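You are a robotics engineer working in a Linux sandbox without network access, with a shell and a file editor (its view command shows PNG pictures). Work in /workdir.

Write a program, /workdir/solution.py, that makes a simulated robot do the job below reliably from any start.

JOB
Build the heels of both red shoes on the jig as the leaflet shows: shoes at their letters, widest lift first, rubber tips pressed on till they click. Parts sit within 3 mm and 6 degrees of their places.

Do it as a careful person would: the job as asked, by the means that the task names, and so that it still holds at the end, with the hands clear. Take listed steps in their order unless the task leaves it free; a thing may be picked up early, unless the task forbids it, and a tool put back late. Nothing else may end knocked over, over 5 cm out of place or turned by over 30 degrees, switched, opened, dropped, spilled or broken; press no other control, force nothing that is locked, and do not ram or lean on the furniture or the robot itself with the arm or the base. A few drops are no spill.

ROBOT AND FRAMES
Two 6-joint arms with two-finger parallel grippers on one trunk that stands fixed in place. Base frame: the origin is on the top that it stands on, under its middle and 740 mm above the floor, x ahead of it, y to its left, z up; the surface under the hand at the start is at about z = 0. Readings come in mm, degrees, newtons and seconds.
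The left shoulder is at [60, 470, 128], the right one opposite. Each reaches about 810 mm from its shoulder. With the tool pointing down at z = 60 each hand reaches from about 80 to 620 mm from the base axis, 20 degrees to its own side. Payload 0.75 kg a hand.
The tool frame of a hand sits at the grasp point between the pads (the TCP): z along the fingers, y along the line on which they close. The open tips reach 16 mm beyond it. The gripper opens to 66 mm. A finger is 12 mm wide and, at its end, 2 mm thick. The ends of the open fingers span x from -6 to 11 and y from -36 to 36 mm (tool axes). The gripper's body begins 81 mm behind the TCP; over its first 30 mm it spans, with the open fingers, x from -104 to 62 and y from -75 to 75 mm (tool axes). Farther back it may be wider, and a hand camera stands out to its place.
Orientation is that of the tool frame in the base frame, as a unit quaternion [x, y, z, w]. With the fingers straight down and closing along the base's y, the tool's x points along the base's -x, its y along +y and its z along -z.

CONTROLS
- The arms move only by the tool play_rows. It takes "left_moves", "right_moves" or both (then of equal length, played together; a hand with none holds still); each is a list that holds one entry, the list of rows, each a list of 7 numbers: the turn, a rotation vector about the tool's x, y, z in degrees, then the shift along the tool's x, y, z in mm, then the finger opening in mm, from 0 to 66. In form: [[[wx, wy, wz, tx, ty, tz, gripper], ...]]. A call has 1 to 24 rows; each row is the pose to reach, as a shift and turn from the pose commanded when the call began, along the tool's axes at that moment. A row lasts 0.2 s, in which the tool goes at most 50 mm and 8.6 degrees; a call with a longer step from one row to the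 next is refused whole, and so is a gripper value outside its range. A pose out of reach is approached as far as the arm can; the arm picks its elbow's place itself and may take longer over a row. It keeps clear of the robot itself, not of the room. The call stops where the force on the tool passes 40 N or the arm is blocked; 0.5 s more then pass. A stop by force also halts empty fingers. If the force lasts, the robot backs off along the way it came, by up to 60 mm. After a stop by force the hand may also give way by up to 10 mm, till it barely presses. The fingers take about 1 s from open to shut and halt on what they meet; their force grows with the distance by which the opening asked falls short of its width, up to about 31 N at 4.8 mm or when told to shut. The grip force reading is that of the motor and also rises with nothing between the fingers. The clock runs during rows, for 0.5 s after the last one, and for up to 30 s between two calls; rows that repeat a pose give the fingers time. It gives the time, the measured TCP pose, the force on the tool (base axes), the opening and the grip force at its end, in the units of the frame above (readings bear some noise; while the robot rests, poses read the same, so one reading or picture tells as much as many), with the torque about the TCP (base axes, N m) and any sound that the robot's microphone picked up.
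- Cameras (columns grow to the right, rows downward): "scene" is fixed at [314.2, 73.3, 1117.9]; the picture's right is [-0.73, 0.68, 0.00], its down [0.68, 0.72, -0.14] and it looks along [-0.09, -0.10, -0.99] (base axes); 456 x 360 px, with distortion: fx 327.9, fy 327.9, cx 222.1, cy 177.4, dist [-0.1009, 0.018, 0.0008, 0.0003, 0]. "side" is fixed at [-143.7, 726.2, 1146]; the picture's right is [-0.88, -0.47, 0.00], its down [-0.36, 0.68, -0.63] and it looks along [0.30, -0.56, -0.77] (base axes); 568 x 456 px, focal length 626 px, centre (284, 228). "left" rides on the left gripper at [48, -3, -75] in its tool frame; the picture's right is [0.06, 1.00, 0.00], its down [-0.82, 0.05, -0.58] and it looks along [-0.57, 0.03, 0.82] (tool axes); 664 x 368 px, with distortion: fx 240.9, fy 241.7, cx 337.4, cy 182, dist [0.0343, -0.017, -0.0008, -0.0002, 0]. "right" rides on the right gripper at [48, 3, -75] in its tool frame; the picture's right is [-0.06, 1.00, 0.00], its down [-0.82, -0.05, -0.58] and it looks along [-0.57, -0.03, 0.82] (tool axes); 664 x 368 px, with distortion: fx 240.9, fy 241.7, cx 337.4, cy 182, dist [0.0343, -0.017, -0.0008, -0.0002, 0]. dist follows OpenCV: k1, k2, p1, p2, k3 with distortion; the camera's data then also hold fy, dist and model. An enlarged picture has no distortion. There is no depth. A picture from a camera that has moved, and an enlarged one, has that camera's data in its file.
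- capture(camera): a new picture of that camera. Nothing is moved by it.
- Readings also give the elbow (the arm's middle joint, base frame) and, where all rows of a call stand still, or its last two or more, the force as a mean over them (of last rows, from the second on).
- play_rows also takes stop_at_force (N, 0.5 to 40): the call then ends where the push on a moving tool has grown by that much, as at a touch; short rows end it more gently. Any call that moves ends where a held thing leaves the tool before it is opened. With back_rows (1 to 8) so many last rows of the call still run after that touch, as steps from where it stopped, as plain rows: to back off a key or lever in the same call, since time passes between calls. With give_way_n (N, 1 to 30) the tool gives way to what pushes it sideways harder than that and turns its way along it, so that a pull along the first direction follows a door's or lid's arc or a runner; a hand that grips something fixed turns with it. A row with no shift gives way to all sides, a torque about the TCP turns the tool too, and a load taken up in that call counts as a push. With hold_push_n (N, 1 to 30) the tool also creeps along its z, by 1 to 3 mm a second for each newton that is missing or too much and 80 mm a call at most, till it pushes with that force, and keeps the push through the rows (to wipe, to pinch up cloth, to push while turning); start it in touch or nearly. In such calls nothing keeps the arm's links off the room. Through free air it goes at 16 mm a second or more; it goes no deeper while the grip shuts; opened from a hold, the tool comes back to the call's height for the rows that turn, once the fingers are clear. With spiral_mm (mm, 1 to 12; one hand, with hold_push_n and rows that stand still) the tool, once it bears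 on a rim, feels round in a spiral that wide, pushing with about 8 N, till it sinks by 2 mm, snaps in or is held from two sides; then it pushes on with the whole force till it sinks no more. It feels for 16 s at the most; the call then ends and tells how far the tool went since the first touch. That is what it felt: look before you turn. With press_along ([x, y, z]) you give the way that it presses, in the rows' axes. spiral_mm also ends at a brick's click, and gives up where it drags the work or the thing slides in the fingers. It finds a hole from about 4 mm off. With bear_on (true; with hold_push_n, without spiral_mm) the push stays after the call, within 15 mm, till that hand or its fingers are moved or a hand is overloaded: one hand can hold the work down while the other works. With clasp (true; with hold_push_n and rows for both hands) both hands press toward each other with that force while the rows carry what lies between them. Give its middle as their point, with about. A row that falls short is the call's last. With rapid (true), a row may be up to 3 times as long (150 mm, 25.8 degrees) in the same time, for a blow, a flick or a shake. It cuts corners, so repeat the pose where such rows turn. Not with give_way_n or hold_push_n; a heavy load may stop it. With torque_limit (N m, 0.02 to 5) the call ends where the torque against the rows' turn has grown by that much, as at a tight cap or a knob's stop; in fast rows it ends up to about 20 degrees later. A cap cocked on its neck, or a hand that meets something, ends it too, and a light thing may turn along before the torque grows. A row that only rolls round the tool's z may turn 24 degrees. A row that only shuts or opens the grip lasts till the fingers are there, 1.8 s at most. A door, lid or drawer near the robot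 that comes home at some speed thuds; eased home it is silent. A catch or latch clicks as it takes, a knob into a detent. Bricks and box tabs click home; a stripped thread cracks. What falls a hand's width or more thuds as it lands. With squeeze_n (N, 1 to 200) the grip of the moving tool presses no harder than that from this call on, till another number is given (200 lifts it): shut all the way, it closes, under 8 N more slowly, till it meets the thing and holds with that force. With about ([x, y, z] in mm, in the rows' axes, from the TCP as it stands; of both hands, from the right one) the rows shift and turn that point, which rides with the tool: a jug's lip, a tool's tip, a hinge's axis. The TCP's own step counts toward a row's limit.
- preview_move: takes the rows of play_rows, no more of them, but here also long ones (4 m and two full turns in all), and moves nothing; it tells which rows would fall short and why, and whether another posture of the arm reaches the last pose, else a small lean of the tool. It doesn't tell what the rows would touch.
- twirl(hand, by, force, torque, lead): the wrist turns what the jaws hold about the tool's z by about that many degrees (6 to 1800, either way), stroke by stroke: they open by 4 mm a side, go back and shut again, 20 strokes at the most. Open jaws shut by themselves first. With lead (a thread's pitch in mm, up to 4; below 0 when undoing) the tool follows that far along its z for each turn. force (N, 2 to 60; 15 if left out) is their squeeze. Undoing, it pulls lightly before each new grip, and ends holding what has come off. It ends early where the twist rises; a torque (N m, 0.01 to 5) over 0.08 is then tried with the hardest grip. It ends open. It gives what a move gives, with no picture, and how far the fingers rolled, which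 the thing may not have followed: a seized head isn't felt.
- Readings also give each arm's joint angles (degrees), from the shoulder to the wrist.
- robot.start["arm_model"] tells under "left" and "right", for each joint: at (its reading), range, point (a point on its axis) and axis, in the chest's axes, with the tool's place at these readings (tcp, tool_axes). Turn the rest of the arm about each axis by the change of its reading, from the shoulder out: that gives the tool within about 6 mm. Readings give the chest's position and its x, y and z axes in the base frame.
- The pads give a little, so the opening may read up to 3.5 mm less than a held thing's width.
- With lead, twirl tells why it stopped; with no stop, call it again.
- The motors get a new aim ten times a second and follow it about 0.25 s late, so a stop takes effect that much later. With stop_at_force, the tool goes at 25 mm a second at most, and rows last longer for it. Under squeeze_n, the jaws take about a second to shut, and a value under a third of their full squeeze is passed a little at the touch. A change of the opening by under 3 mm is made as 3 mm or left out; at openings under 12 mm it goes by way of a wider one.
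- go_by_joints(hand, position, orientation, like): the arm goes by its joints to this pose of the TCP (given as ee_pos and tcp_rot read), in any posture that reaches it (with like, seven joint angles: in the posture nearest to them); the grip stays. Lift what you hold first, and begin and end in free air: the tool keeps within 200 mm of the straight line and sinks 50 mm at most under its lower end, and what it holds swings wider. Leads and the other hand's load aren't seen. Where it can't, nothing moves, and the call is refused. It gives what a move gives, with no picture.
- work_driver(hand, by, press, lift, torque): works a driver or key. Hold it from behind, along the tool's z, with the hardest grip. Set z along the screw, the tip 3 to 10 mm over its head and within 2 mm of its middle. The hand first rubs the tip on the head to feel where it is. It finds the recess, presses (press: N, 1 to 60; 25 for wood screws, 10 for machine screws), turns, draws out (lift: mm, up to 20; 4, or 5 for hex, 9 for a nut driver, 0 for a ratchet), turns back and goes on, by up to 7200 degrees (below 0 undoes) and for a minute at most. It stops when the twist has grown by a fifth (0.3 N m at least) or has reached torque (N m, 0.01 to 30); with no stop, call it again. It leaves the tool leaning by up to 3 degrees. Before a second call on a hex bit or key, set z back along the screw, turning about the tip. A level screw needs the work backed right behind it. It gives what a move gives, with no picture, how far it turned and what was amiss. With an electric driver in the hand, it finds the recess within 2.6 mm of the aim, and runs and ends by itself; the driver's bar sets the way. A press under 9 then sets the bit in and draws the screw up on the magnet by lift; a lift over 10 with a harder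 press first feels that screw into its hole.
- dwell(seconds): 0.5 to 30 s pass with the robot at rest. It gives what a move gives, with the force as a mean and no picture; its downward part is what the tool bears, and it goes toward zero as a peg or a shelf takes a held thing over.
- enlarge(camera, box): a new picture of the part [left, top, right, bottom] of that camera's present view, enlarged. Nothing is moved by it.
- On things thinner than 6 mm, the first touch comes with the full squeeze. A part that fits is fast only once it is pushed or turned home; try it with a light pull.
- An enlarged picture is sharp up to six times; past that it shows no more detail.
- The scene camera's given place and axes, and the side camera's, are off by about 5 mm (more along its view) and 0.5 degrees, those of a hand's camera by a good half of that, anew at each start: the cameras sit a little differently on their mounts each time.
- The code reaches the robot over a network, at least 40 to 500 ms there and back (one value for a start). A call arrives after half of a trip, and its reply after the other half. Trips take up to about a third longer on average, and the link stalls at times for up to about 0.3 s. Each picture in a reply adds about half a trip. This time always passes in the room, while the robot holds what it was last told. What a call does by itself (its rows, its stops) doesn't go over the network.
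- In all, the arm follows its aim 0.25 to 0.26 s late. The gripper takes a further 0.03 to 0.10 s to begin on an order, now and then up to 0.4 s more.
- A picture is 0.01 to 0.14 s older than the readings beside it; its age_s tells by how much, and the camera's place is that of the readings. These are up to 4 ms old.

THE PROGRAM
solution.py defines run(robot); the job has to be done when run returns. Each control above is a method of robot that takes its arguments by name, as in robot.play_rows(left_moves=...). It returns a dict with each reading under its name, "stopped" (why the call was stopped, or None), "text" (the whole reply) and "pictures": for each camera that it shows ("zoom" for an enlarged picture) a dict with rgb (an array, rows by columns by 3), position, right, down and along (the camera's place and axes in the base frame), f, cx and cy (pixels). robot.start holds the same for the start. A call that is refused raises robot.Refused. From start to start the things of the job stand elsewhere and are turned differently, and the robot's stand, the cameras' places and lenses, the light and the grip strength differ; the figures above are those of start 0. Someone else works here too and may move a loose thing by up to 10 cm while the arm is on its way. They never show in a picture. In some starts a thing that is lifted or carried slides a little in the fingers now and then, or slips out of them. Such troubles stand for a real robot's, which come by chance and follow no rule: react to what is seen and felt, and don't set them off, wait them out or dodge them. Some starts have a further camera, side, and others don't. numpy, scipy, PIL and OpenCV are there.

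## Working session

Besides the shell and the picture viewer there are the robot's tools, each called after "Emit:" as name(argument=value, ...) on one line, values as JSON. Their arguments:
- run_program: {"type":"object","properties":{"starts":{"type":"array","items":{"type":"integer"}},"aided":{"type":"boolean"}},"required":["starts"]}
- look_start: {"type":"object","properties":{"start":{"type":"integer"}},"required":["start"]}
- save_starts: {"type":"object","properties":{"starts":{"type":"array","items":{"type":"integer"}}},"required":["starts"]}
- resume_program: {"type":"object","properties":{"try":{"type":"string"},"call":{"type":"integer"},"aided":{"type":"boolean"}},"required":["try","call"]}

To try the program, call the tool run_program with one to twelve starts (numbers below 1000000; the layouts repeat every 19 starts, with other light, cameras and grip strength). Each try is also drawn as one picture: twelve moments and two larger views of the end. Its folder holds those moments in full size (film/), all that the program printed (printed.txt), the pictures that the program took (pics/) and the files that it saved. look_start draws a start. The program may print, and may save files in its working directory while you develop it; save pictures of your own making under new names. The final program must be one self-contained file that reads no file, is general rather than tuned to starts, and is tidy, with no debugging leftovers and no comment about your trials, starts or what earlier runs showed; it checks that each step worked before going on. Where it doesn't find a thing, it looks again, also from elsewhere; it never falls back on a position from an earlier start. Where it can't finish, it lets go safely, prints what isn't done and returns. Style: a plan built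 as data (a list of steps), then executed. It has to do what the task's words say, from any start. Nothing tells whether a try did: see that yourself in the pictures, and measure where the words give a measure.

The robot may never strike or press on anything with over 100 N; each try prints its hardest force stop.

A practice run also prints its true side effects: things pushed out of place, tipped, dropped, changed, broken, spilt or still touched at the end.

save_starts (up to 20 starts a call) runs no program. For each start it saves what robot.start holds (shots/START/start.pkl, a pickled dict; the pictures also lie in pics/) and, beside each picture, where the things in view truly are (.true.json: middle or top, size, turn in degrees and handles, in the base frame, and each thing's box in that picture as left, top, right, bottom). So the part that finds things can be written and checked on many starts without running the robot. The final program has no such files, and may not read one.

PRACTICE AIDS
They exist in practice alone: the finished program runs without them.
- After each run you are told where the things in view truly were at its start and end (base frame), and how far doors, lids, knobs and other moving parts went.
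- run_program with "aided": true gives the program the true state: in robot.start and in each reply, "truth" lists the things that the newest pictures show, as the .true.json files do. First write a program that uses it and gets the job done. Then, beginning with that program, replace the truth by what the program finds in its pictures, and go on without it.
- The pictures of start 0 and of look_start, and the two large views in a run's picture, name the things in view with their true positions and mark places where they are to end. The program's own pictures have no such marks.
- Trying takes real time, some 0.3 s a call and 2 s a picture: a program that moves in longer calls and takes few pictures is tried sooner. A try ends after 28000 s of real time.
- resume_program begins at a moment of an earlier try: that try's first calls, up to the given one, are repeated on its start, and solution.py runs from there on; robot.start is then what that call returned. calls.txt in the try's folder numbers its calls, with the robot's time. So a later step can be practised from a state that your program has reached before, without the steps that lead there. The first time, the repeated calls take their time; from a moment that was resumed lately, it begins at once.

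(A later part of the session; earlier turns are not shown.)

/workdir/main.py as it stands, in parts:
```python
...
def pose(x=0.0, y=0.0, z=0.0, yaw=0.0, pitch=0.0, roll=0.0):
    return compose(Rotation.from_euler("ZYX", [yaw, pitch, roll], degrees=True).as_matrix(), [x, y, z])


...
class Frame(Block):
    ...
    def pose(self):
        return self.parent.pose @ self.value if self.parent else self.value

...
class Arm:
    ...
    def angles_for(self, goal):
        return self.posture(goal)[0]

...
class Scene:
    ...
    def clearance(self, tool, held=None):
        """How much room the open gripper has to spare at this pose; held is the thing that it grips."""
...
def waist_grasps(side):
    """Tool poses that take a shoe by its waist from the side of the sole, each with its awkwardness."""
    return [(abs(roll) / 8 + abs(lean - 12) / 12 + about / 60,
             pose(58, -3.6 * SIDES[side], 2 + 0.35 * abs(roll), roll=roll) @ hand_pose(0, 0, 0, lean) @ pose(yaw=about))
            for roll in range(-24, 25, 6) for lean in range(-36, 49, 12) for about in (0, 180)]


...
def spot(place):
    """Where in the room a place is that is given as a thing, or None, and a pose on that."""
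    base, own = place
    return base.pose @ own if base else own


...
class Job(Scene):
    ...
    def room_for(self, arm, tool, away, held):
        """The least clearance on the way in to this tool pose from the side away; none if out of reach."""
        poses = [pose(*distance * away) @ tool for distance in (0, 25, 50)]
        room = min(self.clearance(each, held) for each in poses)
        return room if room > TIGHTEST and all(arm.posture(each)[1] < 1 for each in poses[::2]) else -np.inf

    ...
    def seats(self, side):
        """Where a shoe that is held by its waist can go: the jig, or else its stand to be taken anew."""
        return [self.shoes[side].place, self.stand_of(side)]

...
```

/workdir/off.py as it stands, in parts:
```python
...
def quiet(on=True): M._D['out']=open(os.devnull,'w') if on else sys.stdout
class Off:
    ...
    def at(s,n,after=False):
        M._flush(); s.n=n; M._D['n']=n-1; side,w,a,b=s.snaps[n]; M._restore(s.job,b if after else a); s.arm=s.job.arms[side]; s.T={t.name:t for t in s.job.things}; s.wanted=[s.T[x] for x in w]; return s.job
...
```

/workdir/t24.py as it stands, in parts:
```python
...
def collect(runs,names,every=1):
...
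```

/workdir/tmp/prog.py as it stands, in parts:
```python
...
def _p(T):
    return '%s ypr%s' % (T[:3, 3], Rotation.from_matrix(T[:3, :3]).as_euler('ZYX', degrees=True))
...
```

```bash
cd /workdir && cat src/e_arm.py; cat t92.py; cat off.py
```

```text
# ---------------------------------------------------------------- the arms

JOINTS = [0, 1, 3, 4, 5, 6]
OPEN = 66.0
FINGER_REACH = 16.7
# Where the two corners of a fingertip lie on the tool's x.
FINGERTIP = (-1.9, 8.2)
# The elbow's bend at the arm's longest reach, and the least with which it does fine work.
FULL_STRETCH, LEAST_BEND = 26.0, 55.0
# With the elbow bent farther than this, the hand comes close to its own shoulder.
FOLDED = 140.0
# How far the joints may stand off their readings: for good, and changing with posture and load.
BIAS = np.array([2.0, 2.0, 2.0, 3.0, 3.0, 3.0])
FLEX = np.array([0.15, 0.25, 0.3, 0.25, 0.3, 0.25])
# Each joint comes up to a precise pose from this far off, so that its friction is the same every time.
# The shoulder always comes from above; the others come the way that they will go on.
RUN_UP = np.array([0.8, -2.2, -1.5, 1.0, 1.3, 1.5])
EITHER_WAY = np.array([True, False, True, True, True, True])
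# How far shoulder and elbow give way, in degrees for each N m.
COMPLIANCE = np.array([0, 0.39, 0.305, 0, 0, 0])
# How far a thing may slide in the fingers, in the tool's axes.
SLIDE = np.array([2.0, 5.0, 3.0, 3.0, 0.5, 3.0])


class Arm:
    """One arm: its readings, the pose last commanded, and the frames that truly ride on it."""

    def __init__(self, robot, side, belief):
        self.robot, self.side, self.belief = robot, side, belief
        start, model = robot.start, robot.start["arm_model"][side]
        chest = compose(np.transpose(start["chest axes"]), start["chest position"])
        axes, points = unit(np.array(model["axis"])[JOINTS]), np.array(model["point"])[JOINTS]
        self.screws = np.c_[axes, DEG * np.cross(points, axes)] @ adjoint(chest).T
        self.home = chest @ compose(Rotation.from_matrix(np.transpose(model["tool_axes"])).as_matrix(), model["tcp"])
        self.home_angles = np.array(model["at"])[JOINTS]
        self.range = np.array(model["range"], float)[JOINTS].T
        self.limits = self.range + [[2], [-2]]
        self.limits[0, 2] = FULL_STRETCH
        self.stand = belief.add(Frame(np.eye(4)), spread(0.15, 0.1, 2, 2))
        self.bias, self.flex = belief.add(Offsets(), BIAS), belief.add(Offsets(), FLEX)
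        self.angles, self.force = self.home_angles, np.zeros(3)
        self.note(start)
        self.lens = inv(self.reading) @ self.camera_reading(start["pictures"][side])
        self.camera = belief.add(Frame(self.lens, self), spread(0.4, 0.4, 2.5, 6))
        self.fingers = belief.add(Thing(f"{side} fingers", finger_shape(OPEN), self), spread(0.3, 0.3, 0.6, 0.6))
        self.aim, self.grip, self.load, self.sounds = self.reading, OPEN, None, ""
        self.lag, self.slack, self.wound, self.visited = np.zeros(6), np.zeros(6), RUN_UP, self.angles

    # ------------------------------------------------------------ kinematics

    def forward(self, angles):
        """The tool's pose at these joint angles, and its Jacobian."""
        frame, columns = np.eye(4), []
        for screw, link in zip(self.screws, exp(self.screws * (angles - self.home_angles)[:, None])):
            columns.append(adjoint(frame) @ screw)
            frame = frame @ link
        return frame @ self.home, np.transpose(columns)

    def inverse(self, goal, angles, limits):
        """The joint angles within the limits that come closest to the goal, a degree counting as a millimetre."""
        angles = np.clip(angles, *limits)
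        for _ in range(40):
            frame, jacobian = self.forward(angles)
            jacobian, miss = adjoint(inv(frame)) @ jacobian, log(inv(frame) @ goal)
            step = lsq_linear(np.r_[jacobian, 0.14 * np.eye(6)], np.r_[miss, np.zeros(6)],
                              np.clip(limits - angles, -15, 15), "bvls").x
            angles = angles + step
            if abs(step).max() < 0.003:
                break
        return angles

    def posture(self, goal):
        """The joint readings at which the tool truly stands at the goal, and by how much it falls short."""
        offsets, goal = self.bias.value + self.flex.value, inv(self.stand.pose) @ goal
        results = []
        for seed in [self.angles + offsets] + [np.r_[self.home_angles[:3], 0, 90, roll] for roll in (0, -120, 120)]:
            angles = self.inverse(goal, seed, self.limits)
            results.append((angles - offsets, norm(log(inv(goal) @ self.forward(angles)[0])) + 99 * (angles[4] < 8)))
            if results[-1][1] < 0.1:
                break
        return min(results, key=lambda result: round(result[1]))

    def angles_for(self, goal):
        return self.posture(goal)[0]

    def state(self):
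        stand, jacobian = self.stand.state()
        frame, columns = self.forward(self.angles + self.bias.value + self.flex.value)
        jacobian[:, self.bias.at] = jacobian[:, self.flex.at] = adjoint(stand) @ columns
        return stand @ frame @ self.remainder, jacobian

    @property
    def pose(self):
        return self.state()[0]

    # ------------------------------------------------------------ readings

    @staticmethod
    def camera_reading(data):
        axes = np.transpose([data["right"], data["down"], data["along"]])
        return compose(Rotation.from_matrix(axes).as_matrix(), data["position"])

    def set_reading(self, reading, rough_angles, strain=0.0):
        """Takes a new reading; the joints' flex changes with their angles, and with the force by strain."""
        angles = self.inverse(reading, rough_angles, self.range)
        keep = np.exp(-0.5 * ((norm(angles - self.angles) / 35) ** 2 + (strain / 12) ** 2))
        self.flex.value = self.flex.value * keep
        self.flex.loosen(FLEX * np.sqrt(1.003 - keep ** 2), keep)
        self.reading, self.angles = reading, angles
        self.remainder = inv(self.forward(angles)[0]) @ reading

    def note(self, reply):
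        read = {key.removeprefix(self.side + "_"): value for key, value in reply.items()}
        self.set_reading(compose(Rotation.from_quat(read["tcp_rot"]).as_matrix(), read["ee_pos"]),
                         np.array(read["joint angles"])[JOINTS], norm(read["contact_force"] - self.force))
        self.width, self.force, self.reply = read["width"], np.array(read["contact_force"]), reply

    def photograph(self):
        data = self.robot.capture(camera=self.side)["pictures"][self.side]
        self.set_reading(self.camera_reading(data) @ inv(self.lens), self.angles)
        return Picture(data, self.camera, self.fingers, self.width)

    def trail(self):
        """How far the joints are behind their command."""
        return self.inverse(self.aim, self.angles, self.range) - self.angles

    # ------------------------------------------------------------ moving

    def aim_at(self, angles):
        return self.forward(np.clip(angles + self.lag, *self.limits))[0]

    def play(self, aims):
        """Commands these poses in turn."""
        for first in range(0, len(aims), 24):
            steps, width = [inv(self.aim) @ aim for aim in aims[first:first + 24]], self.width
            rows = [[*turn_of(step).tolist(), *step[:3, 3].tolist(), self.grip] for step in steps]
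            try:
                self.note(self.robot.play_rows(**{f"{self.side}_moves": [rows]}))
            except self.robot.Refused as refusal:
                raise Setback(f"a move of the {self.side} arm was refused: {refusal}") from None
            stopped, short = self.reply["stopped"], "out of reach" in self.reply["text"]
            self.aim = self.reading if stopped else self.aim_at(self.angles) if short else self.aim @ steps[-1]
            self.sounds += str(self.reply.get("heard") or "")
            if self.load and self.width < 25:
                thing = self.let_go()
                thing.found = False
                raise Setback(f"the {thing.name} is not in the fingers")
            if self.load and 0.7 < abs(self.width - width) < 5:
                self.load.loosen(SLIDE)
            if stopped or short:
                raise Setback(f"the {self.side} arm was {stopped or 'out of reach'}")

    def let_go(self, parent=None):
        thing, self.load = self.load, None
        thing.hand_to(parent)
        return thing

    def route(self, postures, pace):
        """Commands that lead through these postures: straight, or joint by joint where the wrist swings far."""
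        aims, last = [self.aim], self.angles
        for angles in postures:
            if abs(angles - last)[3:].max() < 60:
                aims += between(aims[-1], self.aim_at(angles), pace)
            else:
                for part in stages(abs(angles - last).max() / 4):
                    aim = self.aim_at(last + part * (angles - last))
                    short = offset(aims[-1], aim)[2] < 8 and norm((aim - aims[-1])[:3, 3]) < 45
                    aims += [aim] if short else between(aims[-1], aim, pace)
            last = angles
        return aims[1:]

    def move(self, *goals, pace=36.0):
        """Takes the tool through these true poses."""
        self.play(self.route([self.angles_for(goal) for goal in goals], pace))

    def approach(self, goal, away=UP, via=(), pace=36.0):
        """Brings the tool to the goal from the side away, with its joints' friction taken up."""
        angles = self.angles_for(goal)
        leaving = self.angles_for(pose(*10 * away) @ goal) - angles
        run_up = np.where(EITHER_WAY & (leaving * RUN_UP < -0.1 * RUN_UP ** 2), -RUN_UP, RUN_UP)
        self.lag += (np.sign(self.wound) - np.sign(run_up)) * self.slack / 2
        self.wound, again = run_up, abs(angles - self.visited).max() < 3 and (run_up == self.wound).all()
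        aims = self.route([self.angles_for(way) for way in via] + [angles + run_up], pace)
        self.play(aims + [self.aim_at(angles + run_up * part) for part in (1, 0.7, 0.45, 0.25, 0.1, 0, 0)])
        self.lag += (np.clip(self.trail(), -12, 12) - self.lag) * (0.6 if again else 1)
        self.visited = angles

    def gauge_friction(self):
        """Measures how much command each joint swallows when it turns back."""
        self.approach(self.pose)
        self.play(between(self.aim, self.aim_at(self.angles + 1.5 * self.wound), 15))
        self.slack = np.minimum(abs(self.trail() - self.lag), abs(RUN_UP))

    def advance(self, goal, away=UP, extra=0.0):
        """Goes on to the goal, pushing by up to extra beyond it; gives how far the tool stays short of it."""
        end = self.aim_at(self.angles_for(goal))
        self.play(between(self.aim, end, 5) + [end])
        while (short := offset(self.pose, goal, away)[1]) > 0.8 and extra > 0:
            push = min(short + 0.3, extra)
            extra -= push
            self.play([pose(*-push * part * away) @ self.aim for part in (0.5, 1, 1)])
        return short

    def effort(self, force):
        """The further command with which the joints pull the tool straight up with this force."""
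        frame, jacobian = self.forward(self.angles)
        return force * COMPLIANCE * (adjoint(pose(*-frame[:3, 3])) @ jacobian)[5] / DEG / 1000

    def push(self, forces, done):
        """Pushes straight down with each of these forces in turn till done(), and eases off again."""
        start = self.aim
        angles = self.angles + self.trail()
        for force in forces:
            aim = self.forward(angles - self.effort(force))[0]
            self.play(between(self.aim, aim, 6) + [aim])
            if done():
                break
        self.play(between(self.aim, start, 12))

    def rise(self, height, weight=0.0, pace=14.0):
        """Goes straight up, making up for the joints' friction and for a new load of this weight."""
        here = self.pose
        angles = self.angles_for(raised(here, height))
        way = np.sign(self.angles_for(raised(here, 10)) - self.angles_for(here))
        turning = (way * self.wound > 0) & (abs(angles - self.angles) > 0.7)
        extra = np.where(turning, way * self.slack, 0) + self.effort(weight)
        first = self.aim_at(self.angles + extra)
        self.play(between(self.aim, first, 15) + between(first, self.aim_at(angles + extra), pace))

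        self.grip = opening
        self.play([self.aim])


import glob,re,sys
sq=lambda s: re.sub(r'\[ +','[',re.sub(r' +',' ',s))
for d in sorted(glob.glob('runs/0[2-4]*')):
    try: L=open(d+'/trace.txt').read().split('\n')
    except: continue
    for i,l in enumerate(L):
        if l.startswith(' == grasp [58.') and abs(float(l.rstrip(']').split()[-1]))>10:
            out=[]; last=''; w=''; adv=''
            for k in range(i+1,min(i+80,len(L))):
                x=L[k]
                if x.startswith(('STEP','SETBACK')): out.append(x[:40]); break
                m=re.search(r'shoe n.* in (room|\w+ board|jig) (\[.*?\] ypr\[.*?\])',x)
                if m and not out: last=m[2]
                if 'advance' in x and not adv: adv=x[11:]
                if x.startswith('  play') and adv and not w and ' w 6' not in x: w=x[x.index(' F'):]
                m=re.search(r'shoe n.* in hand (\[.*?\] ypr\[.*?\])',x)
                if m: out.append(m[1])
            print(sq(f"{d[5:]} {l[9:]} | {last} |{adv}|{w}\n      {out[0] if out else ''} -> {' '.join(out[-2:])}"))
"offline access to recorded looks:  O=Off('012'); j=O.at(n) (before look n) / O.at(n,True) (after); O.picture(n)"
import glob,pickle,sys,os,io,types,numpy as np,cv2
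src=''.join(open(f).read() for f in sorted(glob.glob('/workdir/src/*.py')))+'\n\n'+open('/workdir/dbg.py').read()
M=types.ModuleType('prog'); sys.modules['prog']=M; exec(compile(src,'/workdir/tmp/prog.py','exec'),M.__dict__); open('/workdir/tmp/prog.py','w').write(src)
M._D.update(out=sys.stdout,dir='/workdir/tmp/off'); os.makedirs('/workdir/tmp/off',exist_ok=True)
def quiet(on=True): M._D['out']=open(os.devnull,'w') if on else sys.stdout
class Off:
    Refused=RuntimeError
    def __init__(s,run):
        s.dir=glob.glob(f'/workdir/runs/{run}*')[0]; R=pickle.load(open(s.dir+'/rec.pkl','rb')); s.R=R; s.start=R['start']; s.snaps=R.get('snaps') or {}
        s.caps=[(k,kw,r) for k,kw,r in R['log'] if k=='capture']; s.job=M.Job(s)
    def capture(s,camera):
        M._D['log'].append(s.caps[s.n]); M._D['log'][:]=M._D['log'][-1:]; return s.caps[s.n][2]
    def at(s,n,after=False):
        M._flush(); s.n=n; M._D['n']=n-1; side,w,a,b=s.snaps[n]; M._restore(s.job,b if after else a); s.arm=s.job.arms[side]; s.T={t.name:t for t in s.job.things}; s.wanted=[s.T[x] for x in w]; return s.job
    def picture(s,n):
        s.at(n,True); s.job.picture=M.Picture(s.caps[n][2]['pictures'][s.arm.side],s.arm.camera,s.arm.fingers,s.arm.width); s.job.picture.n=n
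        M._D['img']=cv2.resize(s.rgb(n),None,fx=2,fy=2,interpolation=cv2.INTER_CUBIC); M._D['n']=n; return s.job.picture
    def rgb(s,n): k,kw,r=s.caps[n]; return r['pictures'][kw['camera']]['rgb']
    def truth(s,n): return s.caps[n][2].get('truth')
```

```bash
cd /workdir && timeout 200 python t92.py | tail -50
```

```text
021_start21 [58. 3.6 6.2] ypr[2.5 -11.7 -12.3] | [145.6 -272.7 37.9] ypr[119.1 1.9 68.2] | 0.2 miss [-0. 0.1 0.3]| F [2.4 0.4 6.5] w 54.1 
 [-58.6 -3.9 4.8] ypr[0.3 11.4 11.8] -> [-58.4 -3.8 5.6] ypr[0.2 12.1 11.5] SETBACK the right shoe does not sit on t
023_start59 [58. 3.6 6.2] ypr[2.5 -11.7 -12.3] | [144.9 -271.2 38. ] ypr[119.7 1.9 68.2] | -0.0 miss [0.8 -0.6 -0.9]| F [3.2 0.6 9.1] w 54.1 
 [-58.8 -3.3 6.9] ypr[-0.3 12.1 11.3] -> [-58.8 -3.2 7.8] ypr[-0.4 12.9 10.6] SETBACK the right shoe does not sit on t
023_start74 [58. 3.6 8.3] ypr[3.8 -11.4 -18.4] | [150.2 -270.8 39.6] ypr[117.3 2.3 68.4] | -0.7 miss [0.4 -0.8 -1.3]| F [1.2 -0.2 8.5] w 56.4 
 [-56.4 -4. 4.1] ypr[0.1 12. 17.3] -> [-55.7 -3.5 6.7] ypr[-0.4 14.5 16.6] STEP set the left shoe on the jig call 7
026_start1 [58. 3.6 10.4] ypr[-4.9 -10.9 24.5] | [81.1 -146.2 32.4] ypr[-61.3 -1.1 -77.8] | 14.0 miss [9.7 6.9 7.7]|
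 SETBACK the fingers do not get around th -> SETBACK the fingers do not get around th
026_start1 [58. 3.6 10.4] ypr[4.9 10.9 24.5] | [79.5 -147. 32.8] ypr[-61.5 -1.3 -78.6] | 12.6 miss [11.3 1.8 6. ]|
 SETBACK the fingers do not get around th -> SETBACK the fingers do not get around th
026_start1 [58. 3.6 10.4] ypr[-4.9 -10.9 24.5] | [81.2 -144.6 32.8] ypr[-61.8 -0.8 -77.6] | 13.3 miss [9.2 6.7 7.2]|
 SETBACK the fingers do not get around th -> SETBACK the fingers do not get around th
026_start1 [58. 3.6 10.4] ypr[175.1 10.9 -24.5] | [80.9 -144.9 33.2] ypr[-61.9 -1. -77.9] | 10.9 miss [7.3 4.6 6.9]|
 SETBACK the fingers do not get around th -> SETBACK the fingers do not get around th
026_start1 [58. 3.6 10.4] ypr[-0. 0. 24.] | [81.2 -144.8 32.3] ypr[-61.5 -1.2 -77.9] | 12.1 miss [9.5 4.4 6.3]|
 SETBACK the fingers do not get around th -> SETBACK the fingers do not get around th
026_start1 [58. 3.6 10.4] ypr[180. 0. -24.] | [80.2 -144.6 33.5] ypr[-61.4 -1. -77.9] | 12.5 miss [10.6 3.4 6.4]|
 SETBACK the fingers do not get around th -> SETBACK the fingers do not get around th
026_start8 [58. -3.6 8.3] ypr[-3.8 -11.4 18.4] | [143.7 266.8 40.2] ypr[-120.8 2.7 -68.2] | -0.2 miss [-0.2 0.5 0.2]| F [1.6 0.9 6. ] w 56.6 
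 [-58.8 3. 5.1] ypr[0.4 12.5 -17.5] -> [-57.2 1.9 10.3] ypr[1.6 17.7 -15.8] STEP put the brown lift on the right sho
028_start4 [58. 3.6 8.3] ypr[3.8 -11.4 -18.4] | [150.7 -267.4 37.5] ypr[120.2 2.5 68.4] | 0.6 miss [1. 0.1 -0.2]| F [3.2 1.6 8.4] w 56.7 
 [-55.5 -2.4 8.8] ypr[-1.2 18.6 14.5] -> [-54.1 -1.7 12.3] ypr[-1.9 22.2 13.1] STEP set the left shoe on the jig call 9
028_start8 [58. -3.6 6.2] ypr[-2.5 -11.7 12.3] | [120.3 161.4 38.5] ypr[92.3 2.4 -68.2] | -0.3 miss [-0. -0.3 -0.8]| F [-0.3 1.5 5.7] w 54.0 
 [-58.6 3.3 6.1] ypr[0.3 12.3 -11.7] -> [-58.3 3. 7.2] ypr[0.6 13.3 -11.5] [-58.2 2.9 7.6] ypr[0.7 13.6 -11.3]
029_start112 [58. 3.6 10.4] ypr[4.9 -10.9 -24.5] | [145.6 -269.7 40.5] ypr[120.1 4.8 65. ] | 0.6 miss [-1.1 -0.7 2.2]| F [4.4 -0.4 18.4] w 57.3 
 [-53.4 -0.2 12.5] ypr[-3.8 24.2 16.6] -> [-51. 0.8 16.9] ypr[-5.1 29.2 14.6] STEP set the left shoe on the jig call 8
029_start116 [58. 3.6 6.2] ypr[2.5 -11.7 -12.3] | [147.5 -272.2 37.8] ypr[120.2 1.8 68.2] | 0.3 miss [1. -0.3 -0.7]| F [1.1 -0.4 5. ] w 54.1 
 [-56.8 -3.7 5.9] ypr[0.1 12.3 11.3] -> [-57.2 -3.6 7.3] ypr[0.1 13.4 10.7] SETBACK the right shoe does not sit on t
029_start135 [58. 3.6 6.2] ypr[5.3 -23.4 -13.1] | [145.2 -272.6 38. ] ypr[119.4 1.9 68.3] | -0.7 miss [-0.8 -0.4 -0.1]| F [3. -0.7 5.2] w 54.4 
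 [-57.3 -3.9 20.2] ypr[-0.1 23.8 11.6] -> [-56.7 -3.5 22. ] ypr[-0.4 25. 8.8] STEP set the left shoe on the jig call 9
029_start93 [58. 3.6 6.2] ypr[2.5 -11.7 -12.3] | [149.5 -268.5 37.2] ypr[120.7 2.3 67.6] | -0.1 miss [0.6 0.4 -1.1]| F [3.9 2. 7. ] w 54.1 
 [-57.8 -4. 5.5] ypr[0.2 11.9 11.2] -> [-57.8 -3.8 6.2] ypr[0.1 12.6 11. ] STEP set the left shoe on the jig call 9
029_start97 [58. 3.6 6.2] ypr[2.5 -11.7 -12.3] | [146.8 -266.4 38.2] ypr[119.4 1.9 68.3] | -1.1 miss [-0.2 -0.7 -1.4]| F [3.5 1.3 6.2] w 54.0 
 [-55.7 -3. 8. ] ypr[-0.5 12.4 11.7] -> [-57. -3.7 7.7] ypr[-0.1 12.6 10.9] SETBACK the right shoe does not sit on t
036_start302 [58. 3.6 10.4] ypr[4.9 -10.9 -24.5] | [144.8 -280.5 38.4] ypr[119.9 4.4 65.6] | 1.2 miss [-1.6 0. 3.2]| F [5.1 -2. 24.5] w 57.2 
 [-54.6 0.9 21. ] ypr[-3.6 33.9 13.9] -> [-49. 1.7 23.2] ypr[-4.5 38.5 11.7] STEP set the left shoe on the jig call 1
036_start306 [58. 3.6 6.2] ypr[5.3 -23.4 -13.1] | [149.4 -267.3 38.2] ypr[119.9 2.4 67.9] | -0.4 miss [-0.2 -0.4 -0.3]| F [2. -1.4 5.3] w 54.0 
 [-54.8 -4.2 18. ] ypr[0.3 24. 11.4] -> [-54.2 -3.9 19.7] ypr[-0.2 25.4 10.4] STEP set the left shoe on the jig call 1
037_start325 [58. 3.6 6.2] ypr[2.5 -11.7 -12.3] | [146.3 -268.1 38. ] ypr[119.1 2. 68.2] | -1.6 miss [-0.7 -0.7 -1.7]| F [3.6 1.5 6.4] w 54.4 
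 [-59.4 -4.1 8.9] ypr[-0.1 11.9 11.8] -> [-59.1 -3.5 10.4] ypr[-0.5 13.4 10.9] SETBACK the right shoe does not sit on t
038_start344 [58. 3.6 10.4] ypr[4.9 -10.9 -24.5] | [144.5 -266. 40.2] ypr[119.4 4.1 65.5] | 0.7 miss [-1.3 1. 1.9]| F [4.5 1.9 16.1] w 57.7 
 [-55.7 -0.8 13.2] ypr[-3.1 25.4 17.5] -> [-54.9 -0.4 17.6] ypr[-3.8 29.7 16.1] SETBACK the right shoe does not sit on t
038_start359 [58. 3.6 8.3] ypr[3.8 -11.4 -18.4] | [147.2 -268.3 38.4] ypr[120.1 2.4 68.4] | 0.4 miss [0.8 -0.6 -0. ]| F [2. 0. 6.5] w 57.0 
 [-57.5 -4.1 3. ] ypr[0. 11.7 17.7] -> [-56.1 -3. 7.9] ypr[-0.9 16.8 15.8] STEP set the left shoe on the jig call 1
040_start363 [58. 3.6 6.2] ypr[2.5 -11.7 -12.3] | [148.9 -266. 37.8] ypr[119.2 1.9 68.4] | 0.3 miss [0.2 0.4 0.2]| F [0.8 0.2 5. ] w 54.0 
 [-60. -3.8 5.6] ypr[0.1 11.4 11.9] -> [-60. -3.6 6.7] ypr[-0. 12.3 11.1] SETBACK the right shoe does not sit on t
040_start378 [58. 3.6 10.4] ypr[4.9 -10.9 -24.5] | [152.1 -270.5 34.6] ypr[120. 2.8 68.5] | 0.1 miss [-0.9 -0.9 1.2]| F [5.3 0.6 15.3] w 58.2 
 [-46. 0.5 25.8] ypr[-5.9 40. 12.6] -> [-46. 0.5 25.8] ypr[-5.9 40. 12.6] SETBACK the jig was not where it had bee
```

```bash
cd /workdir && cat dbg.py | head -150; ls runs | tail -40
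```

```text
# ================= development appendix
import pickle as _pk, time as _time, traceback as _tb
np.set_printoptions(precision=1, suppress=True, linewidth=200)
_D = dict(log=[], n=-1, img=None, job=None, out=None, t0=_time.process_time(), draw=True, stop=None, dir='.')
def _say(*a):
    print(*a, file=_D['out'], flush=True)
def _p(T):
    return '%s ypr%s' % (T[:3, 3], Rotation.from_matrix(T[:3, :3]).as_euler('ZYX', degrees=True))
class _Rec:
    def __init__(s, r):
        s._r = r; s.start = r.start; s.Refused = r.Refused
    def __getattr__(s, k):
        def f(**kw):
            r = getattr(s._r, k)(**kw); _D['log'].append((k, kw, r)); return r
        return f
def _flush():
    if _D['img'] is not None and _D['draw']: cv2.imwrite(_D['dir'] + '/v%03d.jpg' % _D['n'], _D['img'][:, :, ::-1], [1, 88])
    _D['img'] = None
def _wrap(cls, name):
    def deco(g):
        f = getattr(cls, name); setattr(cls, name, lambda *a, **k: g(f, *a, **k))
    return deco
@_wrap(Arm, 'photograph')
def _(f, s):
    _flush(); p = f(s); _D['n'] += 1; p.n = _D['n']
    raw = _D['log'][-1][2]['pictures'][s.side]['rgb']
    im = cv2.resize(raw, None, fx=2, fy=2, interpolation=cv2.INTER_CUBIC)
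    for c in cv2.findContours(cv2.resize(p.free, None, fx=2, fy=2), cv2.RETR_LIST, cv2.CHAIN_APPROX_SIMPLE)[0]: cv2.polylines(im, [c], True, (90, 90, 255), 1)
    _D['img'] = im; _say('PIC', _D['n'], s.side, 'call', len(_D['log']), 'tool', _p(s.pose @ pose(pitch=180)), 'cpu %.0f' % (_time.process_time() - _D['t0'])); return p
def _draw(s, fit, ok):
    shown = s.visible(fit.pose)
    if not len(shown): return
    pts, px, nn, _ = s.picture.edges(s.shape, fit.pose, shown); off, con = s.picture.nearest_edges(px, nn, s.shape.painted[shown], 1.5, s.picture.tint(s.shape, fit.pose))
    good = (abs(off) < .7 + .25 * 241 / pts[:, 2]) & (con > s.picture.faint)
    if ok: _D.setdefault('res', []).append((s.thing.name, s.picture.n, fit.pose, shown, off, con))
    for u, g in zip(px, good): cv2.circle(_D['img'], tuple(np.int32((u * 2 + .5) * 16)), 18, ((0, 255, 255) if g else (255, 0, 255)) if ok else (255, 255, 0), -1, cv2.LINE_AA, 4)
@_wrap(Sighting, 'attempt')
def _(f, s, rnd, wanted):
    fit = f(s, rnd, wanted); s.wanted = wanted
    if fit is None:
        if wanted: _say('   ', s.thing.name, 'no fit')
    elif not credible(fit):
        _say('    -', s.thing.name, 'n%d sup%.2f sur%.0f col%.2f' % (fit.count, fit.support, fit.surprise, fit.colour))
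        if s.thing.found or s.thing.name[-4:] in ('shoe', 'oard', 'jig'): _draw(s, fit, False)
    return fit
@_wrap(Sighting, 'accept')
def _(f, s, fit):
    old = s.thing.value; f(s, fit); _draw(s, fit, True); t = s.thing
    if getattr(s, 'wanted', True) and 'fingers' not in t.name or fit.surprise > 15 or fit.support < .7:
        v = t.value if not isinstance(t.parent, Arm) else pose(pitch=180) @ t.value
        _say('    +', t.name, 'n%d sup%.2f sur%.0f col%.2f' % (fit.count, fit.support, fit.surprise, fit.colour) + ' WIDE%.0f' % s.leeway[1] * bool(s.leeway[1] > 1) + ' FLEX' * (s.moved is not t), 'in', getattr(t.parent, 'name', 'hand' if t.parent else 'room'), _p(v), 'sd', np.sqrt(np.diag(t.belief.cov)[t.at]))
@_wrap(Arm, 'play')
def _(f, s, aims):
  try: return f(s, aims)
  finally:
    y = s.reply
    _say('  play', s.side, len(aims), 't%.0f' % y['clock'], _p(s.pose @ pose(pitch=180)), 'trail', s.reading[:3, 3] - s.aim[:3, 3], 'F', s.force, 'w', s.width, y['stopped'] or '', *[f'{k}={v}' for k, v in y.items() if 'sound' in k or 'hear' in k])
def _tell(name):
    @_wrap(Job, name)
    def _(f, s, *a, **k):
        r = f(s, *a, **k); _say(' ==', name, r); return r
_tell('hunt')
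@_wrap(Setback, '__init__')
def _(f, s, t):
    f(s, t); _say('SETBACK', t, 'call', len(_D['log'])); _D.setdefault('sb', []).append(t[:70])
@_wrap(Job, 'choose_grasp')
def _(f, s, *a):
    r = f(s, *a); _say(' == grasp', _p(r @ pose(pitch=180))); return r
@_wrap(Arm, 'advance')
def _(f, s, goal, *a, **k):
    r = f(s, goal, *a, **k); _say(' == advance %.1f' % r, 'miss', (s.pose - goal)[:3, 3]); return r
def _named(j):
    N = {t.name: t for t in j.things}
    for d, a in j.arms.items(): N.update({d + ' ' + k: getattr(a, k) for k in ('stand', 'bias', 'flex', 'camera', 'fingers')}); N[d] = a
    return N
def _snap(j):
    I = {id(v): k for k, v in _named(j).items()}; ix = lambda o: None if o is None else I[id(o)]; B = j.belief.blocks
    return dict(cov=j.belief.cov.astype(np.float32), names=[ix(b) for b in B], blocks=[(b.value.copy(), ix(getattr(b, 'parent', None)), getattr(b, 'found', None)) for b in B],
                arms={d: (a.angles.copy(), a.reading.copy(), a.remainder.copy(), a.width, ix(a.load)) for d, a in j.arms.items()})
def _restore(j, S):
    N = _named(j); N[None] = None; names = S.get('names')
    if not names:
        LR = ('left', 'right'); names = [d + ' ' + k for d in LR for k in ('stand', 'bias', 'flex', 'camera', 'fingers')] + ['jig'] + [d + ' ' + k for k in ('board', 'shoe') for d in LR] + [d + ' ' + k for d in LR for k in PARTS]
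        N.update({i: N[k] for i, k in enumerate(names + list(LR))}); S = dict(S, arms=dict(zip(LR, S['arms'])))
    at = np.concatenate([np.arange(N[k].at.start, N[k].at.stop) for k in names]); j.belief.cov = np.eye(len(j.belief.cov)); j.belief.cov[np.ix_(at, at)] = S['cov']
    for k, (v, p, f) in zip(names, S['blocks']):
        b = N[k]; b.value = v.copy()
        if isinstance(b, Frame): b.parent = N[p]
        if f is not None: b.found = f
    for d, (q, r, m, w, l) in S['arms'].items(): a = N[d]; a.angles, a.reading, a.remainder, a.width, a.load = q, r, m, w, N[l]
@_wrap(Job, 'look')
def _(f, s, arm, *w, **k):
    a = _snap(s); n = _D['n'] + 1
    try: return f(s, arm, *w, **k)
    finally: _D.setdefault('snaps', {})[n] = (arm.side, [t.name for t in w], a, _snap(s))
@_wrap(Scene, '__init__')
def _(f, s, r):
    f(s, r); _D['job'] = s
def _step(st):
    def g(*a):
        if _D['stop'] and _D['stop'] in st.text: raise KeyboardInterrupt
        _say('STEP', st.text, 'call', len(_D['log'])); return st.action(*a)
    return st._replace(action=g)
PLAN = [_step(s) for s in PLAN]
_run = run
def run(robot):
    _D['out'] = open(_D['dir'] + '/trace.txt', 'w')
    try: _run(_Rec(robot))
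    except KeyboardInterrupt: pass
    except Exception: _say(_tb.format_exc()); print(_tb.format_exc()[-600:])
    _flush()
    for a in _D['job'].arms.values(): _say(a.side, 'bias', a.bias.value, 'mount', log(inv(a.lens) @ a.camera.value), 'fingers', log(a.fingers.value), 'stand', log(a.stand.value), 'lag', a.lag, 'slack', a.slack)
    if _D['dir'] == '.': _pk.dump(dict(start=robot.start, log=_D['log'], res=_D.get('res'), snaps=_D.get('snaps')), open('rec.pkl', 'wb'))
_D['drops'] = {}; _D['rows'] = 0
def _drop_test(names, lo=3, hi=36):
    "opens the fingers once while each of these things is carried"
    rnd = np.random.default_rng()
    _D['drops'] = {n: int(rnd.integers(lo, hi)) for n in names}
    @_wrap(Arm, 'play')
    def _(f, s, aims):
        if not s.load: _D['rows'] = 0
        k = _D['drops'].get(s.load.name if s.load else None)
        if k is None or _D['rows'] + len(aims) <= k:
            _D['rows'] += len(aims) * bool(s.load); return f(s, aims)
        k -= _D['rows']; thing = s.load; del _D['drops'][thing.name]
        if k: f(s, aims[:k])
        s.load = None; s.grip = min(s.width + 12, OPEN); f(s, aims[k:k + 1] * 3); s.load = thing; s.grip = 0
        _say('DROP', thing.name, 'from', _p(thing.pose), 'call', len(_D['log'])); f(s, [s.aim])

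def _lay_test(sides, way):
    "lets these shoes topple once; way 1 = outer side up"
    rnd = np.random.default_rng(); left = list(sides)
    @_wrap(Job, 'take_shoe')
    def _(f, s, side):
        f(s, side)
        if side not in left: return
        left.remove(side); arm, shoe, sign = s.arms[side], s.shoes[side], SIDES[side]
        for k in range(3000):
            w = way or rnd.choice([1, -1])
            G = pose(rnd.uniform(120, 380), s.jig.pose[1, 3] + sign * rnd.uniform(40, 260), 78, rnd.uniform(-180, 180), 8, 38 * sign * w) @ inv(SHOE_MIDDLE); T = G @ inv(shoe.value)
            P = placed(G, np.r_[shoe.shape.points[::4], [(0, 0, -80), (30, 0, -80), (80, 0, -50)]]); gap = P[:, 2].min() - 8
            for t in s.things:
                if t.found and t is not shoe:
                    own = placed(inv(t.pose), P); gap = min(gap, np.min([(own @ pl[:, :3].T + pl[:, 3]).max(axis=1) for pl in t.shape.solids]))
            if gap > 3 and norm(P[:, :2], axis=1).min() > 110 and s.room_for(arm, T, UP, shoe) > 0 and abs(arm.angles_for(T)[5]) < 150: break
        s.travel(arm, raised(T, 60), None, 20); arm.move(T, pace=15); arm.let_go(); arm.set_grip(OPEN); arm.move(backed(arm.pose, 60), pace=20)
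        _say('DROP', shoe.name, 'from', _p(G), k, 'call', len(_D['log'])); shoe.found = False; s.tried.clear(); raise Setback('test')

def _move_test(only=False):
    "acts as if things had been moved, by shifting where they are believed to be"
037_start310
037_start311
037_start320
037_start324
037_start325
037_start328
037_start329
037_start330
037_start334
037_start335
037_start337
037_start341
038_start334
038_start343
038_start344
038_start345
038_start347
038_start348
038_start349
038_start353
038_start354
038_start356
038_start359
038_start360
039_start311
039_start334
039_start343
039_start354
040_start361
040_start362
040_start363
040_start364
040_start366
040_start367
040_start368
040_start372
040_start373
040_start375
040_start378
040_start379
```

```bash
cd /workdir && cat > t93.py <<'EOF'
import off,re,sys,numpy as np,gc
M=off.M; off.quiet()
for run in sys.argv[1:]:
    L=open(f'runs/{run}/trace.txt').read().split('\n'); n=None; ns=[]
    for l in L:
        m=re.match(r'PIC (\d+)',l)
        if m: n=int(m[1])
        if l.startswith(' == grasp [58.') and abs(float(l.rstrip(']').split()[-1]))>10: ns.append((n,l))
    O=off.Off(run)
    for n,l in ns[:1]:
        j=O.at(n,True); side=O.arm.side; arm=O.arm; shoe=j.shoes[side]
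        print(run,n,l,M._p(shoe.pose),'sd',np.sqrt(np.diag(j.belief.cov)[shoe.at]))
        for aw,g in M.waist_grasps(side):
            y,p,r=M.Rotation.from_matrix((g@M.pose(pitch=180))[:3,:3]).as_euler('ZYX',degrees=True)
            if abs(y)<90 and -25<p<-10 and r*np.sign(shoe.pose[2,1])<1:
                tool=shoe.pose@g
                print('   roll %.0f lean %.0f aw %.1f'%(r,p,aw),'room %.1f'%j.room_for(arm,tool,-tool[:3,2],shoe),'raw %.1f'%j.clearance(tool,shoe),'elbow %.0f'%arm.angles_for(tool)[2],'seats',['%.1f'%j.room_for(arm,M.spot(pl)@g,M.UP,shoe) for pl in j.seats(side)])
    del O; gc.collect()
EOF
timeout 500 python t93.py 040_start378 038_start344 036_start302 029_start112 040_start363 038_start359
```

```text
040_start378 24  == grasp [58.   3.6 10.4] ypr[  4.9 -10.9 -24.5] [ 154.  -269.2   31.1] ypr[119.3   5.4  69. ] sd [0.2 0.2 0.5 1.2 1.3 1.1]
   roll -24 lean -11 aw 3.0 room -4.6 raw -4.6 elbow 118 seats ['46.2', '45.2']
   roll -26 lean -22 aw 4.0 room -5.5 raw -5.5 elbow 123 seats ['45.7', '46.1']
   roll -18 lean -11 aw 2.2 room -inf raw -6.5 elbow 116 seats ['47.2', '46.6']
   roll -20 lean -23 aw 3.2 room -inf raw -7.4 elbow 121 seats ['46.9', '46.7']
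   roll -12 lean -12 aw 1.5 room -inf raw -9.5 elbow 114 seats ['48.2', '48.0']
   roll -13 lean -23 aw 2.5 room -inf raw -11.4 elbow 120 seats ['48.0', '47.6']
   roll -6 lean -12 aw 0.8 room -inf raw -13.1 elbow 112 seats ['49.3', '49.2']
   roll -7 lean -24 aw 1.8 room -inf raw -16.8 elbow 118 seats ['49.0', '48.7']
   roll 0 lean -12 aw 0.0 room -inf raw -24.5 elbow 111 seats ['47.6', '46.6']
   roll 0 lean -24 aw 1.0 room -inf raw -26.0 elbow 117 seats ['49.0', '49.9']
038_start344 22  == grasp [58.   3.6 10.4] ypr[  4.9 -10.9 -24.5] [ 150.9 -267.6   28.3] ypr[120.7   0.5  67.3] sd [0.3 0.2 0.6 1.3 1.4 1.2]
   roll -24 lean -11 aw 3.0 room -2.3 raw -2.3 elbow 118 seats ['-inf', '18.3']
   roll -26 lean -22 aw 4.0 room -2.9 raw -2.9 elbow 123 seats ['-inf', '30.4']
   roll -18 lean -11 aw 2.2 room -4.4 raw -4.4 elbow 116 seats ['-inf', '18.4']
   roll -20 lean -23 aw 3.2 room -5.0 raw -5.0 elbow 121 seats ['-inf', '30.5']
   roll -12 lean -12 aw 1.5 room -inf raw -6.1 elbow 114 seats ['-inf', '19.0']
   roll -13 lean -23 aw 2.5 room -inf raw -7.7 elbow 119 seats ['48.0', '30.7']
   roll -6 lean -12 aw 0.8 room -inf raw -12.1 elbow 112 seats ['-inf', '21.3']
   roll -7 lean -24 aw 1.8 room -inf raw -17.1 elbow 118 seats ['49.0', '30.8']
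   roll 0 lean -12 aw 0.0 room -inf raw -22.6 elbow 110 seats ['47.6', '23.0']
   roll 0 lean -24 aw 1.0 room -inf raw -26.6 elbow 116 seats ['49.0', '32.0']
036_start302 28  == grasp [58.   3.6 10.4] ypr[  4.9 -10.9 -24.5] [ 149.7 -281.    32. ] ypr[120.    3.7  68.4] sd [0.2 0.2 0.5 1.2 1.3 1.1]
   roll -24 lean -11 aw 3.0 room -1.9 raw -1.9 elbow 121 seats ['46.2', '45.2']
   roll -26 lean -22 aw 4.0 room -2.7 raw -2.7 elbow 126 seats ['45.7', '46.1']
   roll -18 lean -11 aw 2.2 room -3.9 raw -3.9 elbow 119 seats ['47.2', '46.6']
   roll -20 lean -23 aw 3.2 room -4.6 raw -4.6 elbow 124 seats ['46.9', '46.7']
   roll -12 lean -12 aw 1.5 room -inf raw -7.7 elbow 117 seats ['48.2', '48.0']
   roll -13 lean -23 aw 2.5 room -inf raw -11.2 elbow 123 seats ['48.0', '47.6']
   roll -6 lean -12 aw 0.8 room -inf raw -10.8 elbow 115 seats ['49.3', '49.2']
   roll -7 lean -24 aw 1.8 room -inf raw -15.0 elbow 121 seats ['49.0', '48.7']
   roll 0 lean -12 aw 0.0 room -inf raw -21.2 elbow 114 seats ['47.6', '46.6']
   roll 0 lean -24 aw 1.0 room -inf raw -24.3 elbow 119 seats ['49.0', '49.9']
029_start112 17  == grasp [58.   3.6 10.4] ypr[  4.9 -10.9 -24.5] [ 151.1 -269.9   32.2] ypr[120.7   2.6  68.1] sd [0.2 0.2 0.5 1.2 1.2 1.1]
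   roll -24 lean -11 aw 3.0 room -0.7 raw -0.7 elbow 119 seats ['46.2', '45.2']
   roll -26 lean -22 aw 4.0 room -1.4 raw -1.4 elbow 124 seats ['45.7', '46.1']
   roll -18 lean -11 aw 2.2 room -2.7 raw -2.7 elbow 117 seats ['47.2', '46.6']
   roll -20 lean -23 aw 3.2 room -inf raw -3.3 elbow 122 seats ['46.9', '46.7']
   roll -12 lean -12 aw 1.5 room -inf raw -6.5 elbow 115 seats ['48.2', '48.0']
   roll -13 lean -23 aw 2.5 room -inf raw -11.9 elbow 121 seats ['48.0', '47.6']
   roll -6 lean -12 aw 0.8 room -inf raw -11.4 elbow 113 seats ['49.3', '49.2']
   roll -7 lean -24 aw 1.8 room -inf raw -14.3 elbow 119 seats ['49.0', '48.7']
   roll 0 lean -12 aw 0.0 room -inf raw -20.3 elbow 112 seats ['47.6', '46.6']
   roll 0 lean -24 aw 1.0 room -inf raw -23.7 elbow 117 seats ['49.0', '49.9']
040_start363 24  == grasp [58.   3.6  6.2] ypr[  2.5 -11.7 -12.3] [ 150.  -266.7   39.3] ypr[119.2   2.8  68.5] sd [0.2 0.2 0.4 1.3 1.3 1.2]
   roll -24 lean -11 aw 3.0 room 6.1 raw 6.1 elbow 116 seats ['-inf', '18.0']
   roll -26 lean -22 aw 4.0 room 5.3 raw 5.3 elbow 122 seats ['-inf', '30.1']
   roll -18 lean -11 aw 2.2 room 4.1 raw 4.1 elbow 114 seats ['-inf', '18.1']
   roll -20 lean -23 aw 3.2 room 3.4 raw 3.4 elbow 120 seats ['-inf', '30.2']
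   roll -12 lean -12 aw 1.5 room 2.6 raw 2.6 elbow 113 seats ['-inf', '18.9']
   roll -13 lean -23 aw 2.5 room 1.6 raw 1.6 elbow 119 seats ['-inf', '30.3']
   roll -6 lean -12 aw 0.8 room -3.5 raw -3.5 elbow 111 seats ['-inf', '21.0']
   roll -7 lean -24 aw 1.8 room -inf raw -7.8 elbow 117 seats ['49.0', '30.5']
   roll 0 lean -12 aw 0.0 room -inf raw -13.9 elbow 110 seats ['47.6', '22.9']
   roll 0 lean -24 aw 1.0 room -inf raw -17.2 elbow 116 seats ['49.0', '31.8']
038_start359 23  == grasp [58.   3.6  8.3] ypr[  3.8 -11.4 -18.4] [ 147.1 -268.4   39.6] ypr[120.    2.6  68.4] sd [0.2 0.2 0.4 1.2 1.1 1.1]
   roll -24 lean -11 aw 3.0 room 6.6 raw 6.6 elbow 119 seats ['46.2', '45.2']
   roll -26 lean -22 aw 4.0 room 2.6 raw 2.6 elbow 125 seats ['45.7', '46.1']
   roll -18 lean -11 aw 2.2 room 4.6 raw 4.6 elbow 117 seats ['47.2', '46.6']
   roll -20 lean -23 aw 3.2 room -1.7 raw -1.7 elbow 123 seats ['46.9', '46.7']
   roll -12 lean -12 aw 1.5 room -0.4 raw -0.4 elbow 115 seats ['48.2', '48.0']
   roll -13 lean -23 aw 2.5 room -inf raw -4.7 elbow 121 seats ['48.0', '47.6']
   roll -6 lean -12 aw 0.8 room -inf raw -10.2 elbow 114 seats ['49.3', '49.2']
   roll -7 lean -24 aw 1.8 room -inf raw -11.6 elbow 120 seats ['49.0', '48.7']
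   roll 0 lean -12 aw 0.0 room -inf raw -13.5 elbow 112 seats ['47.6', '46.6']
   roll 0 lean -24 aw 1.0 room -inf raw -16.9 elbow 118 seats ['49.0', '49.9']
```

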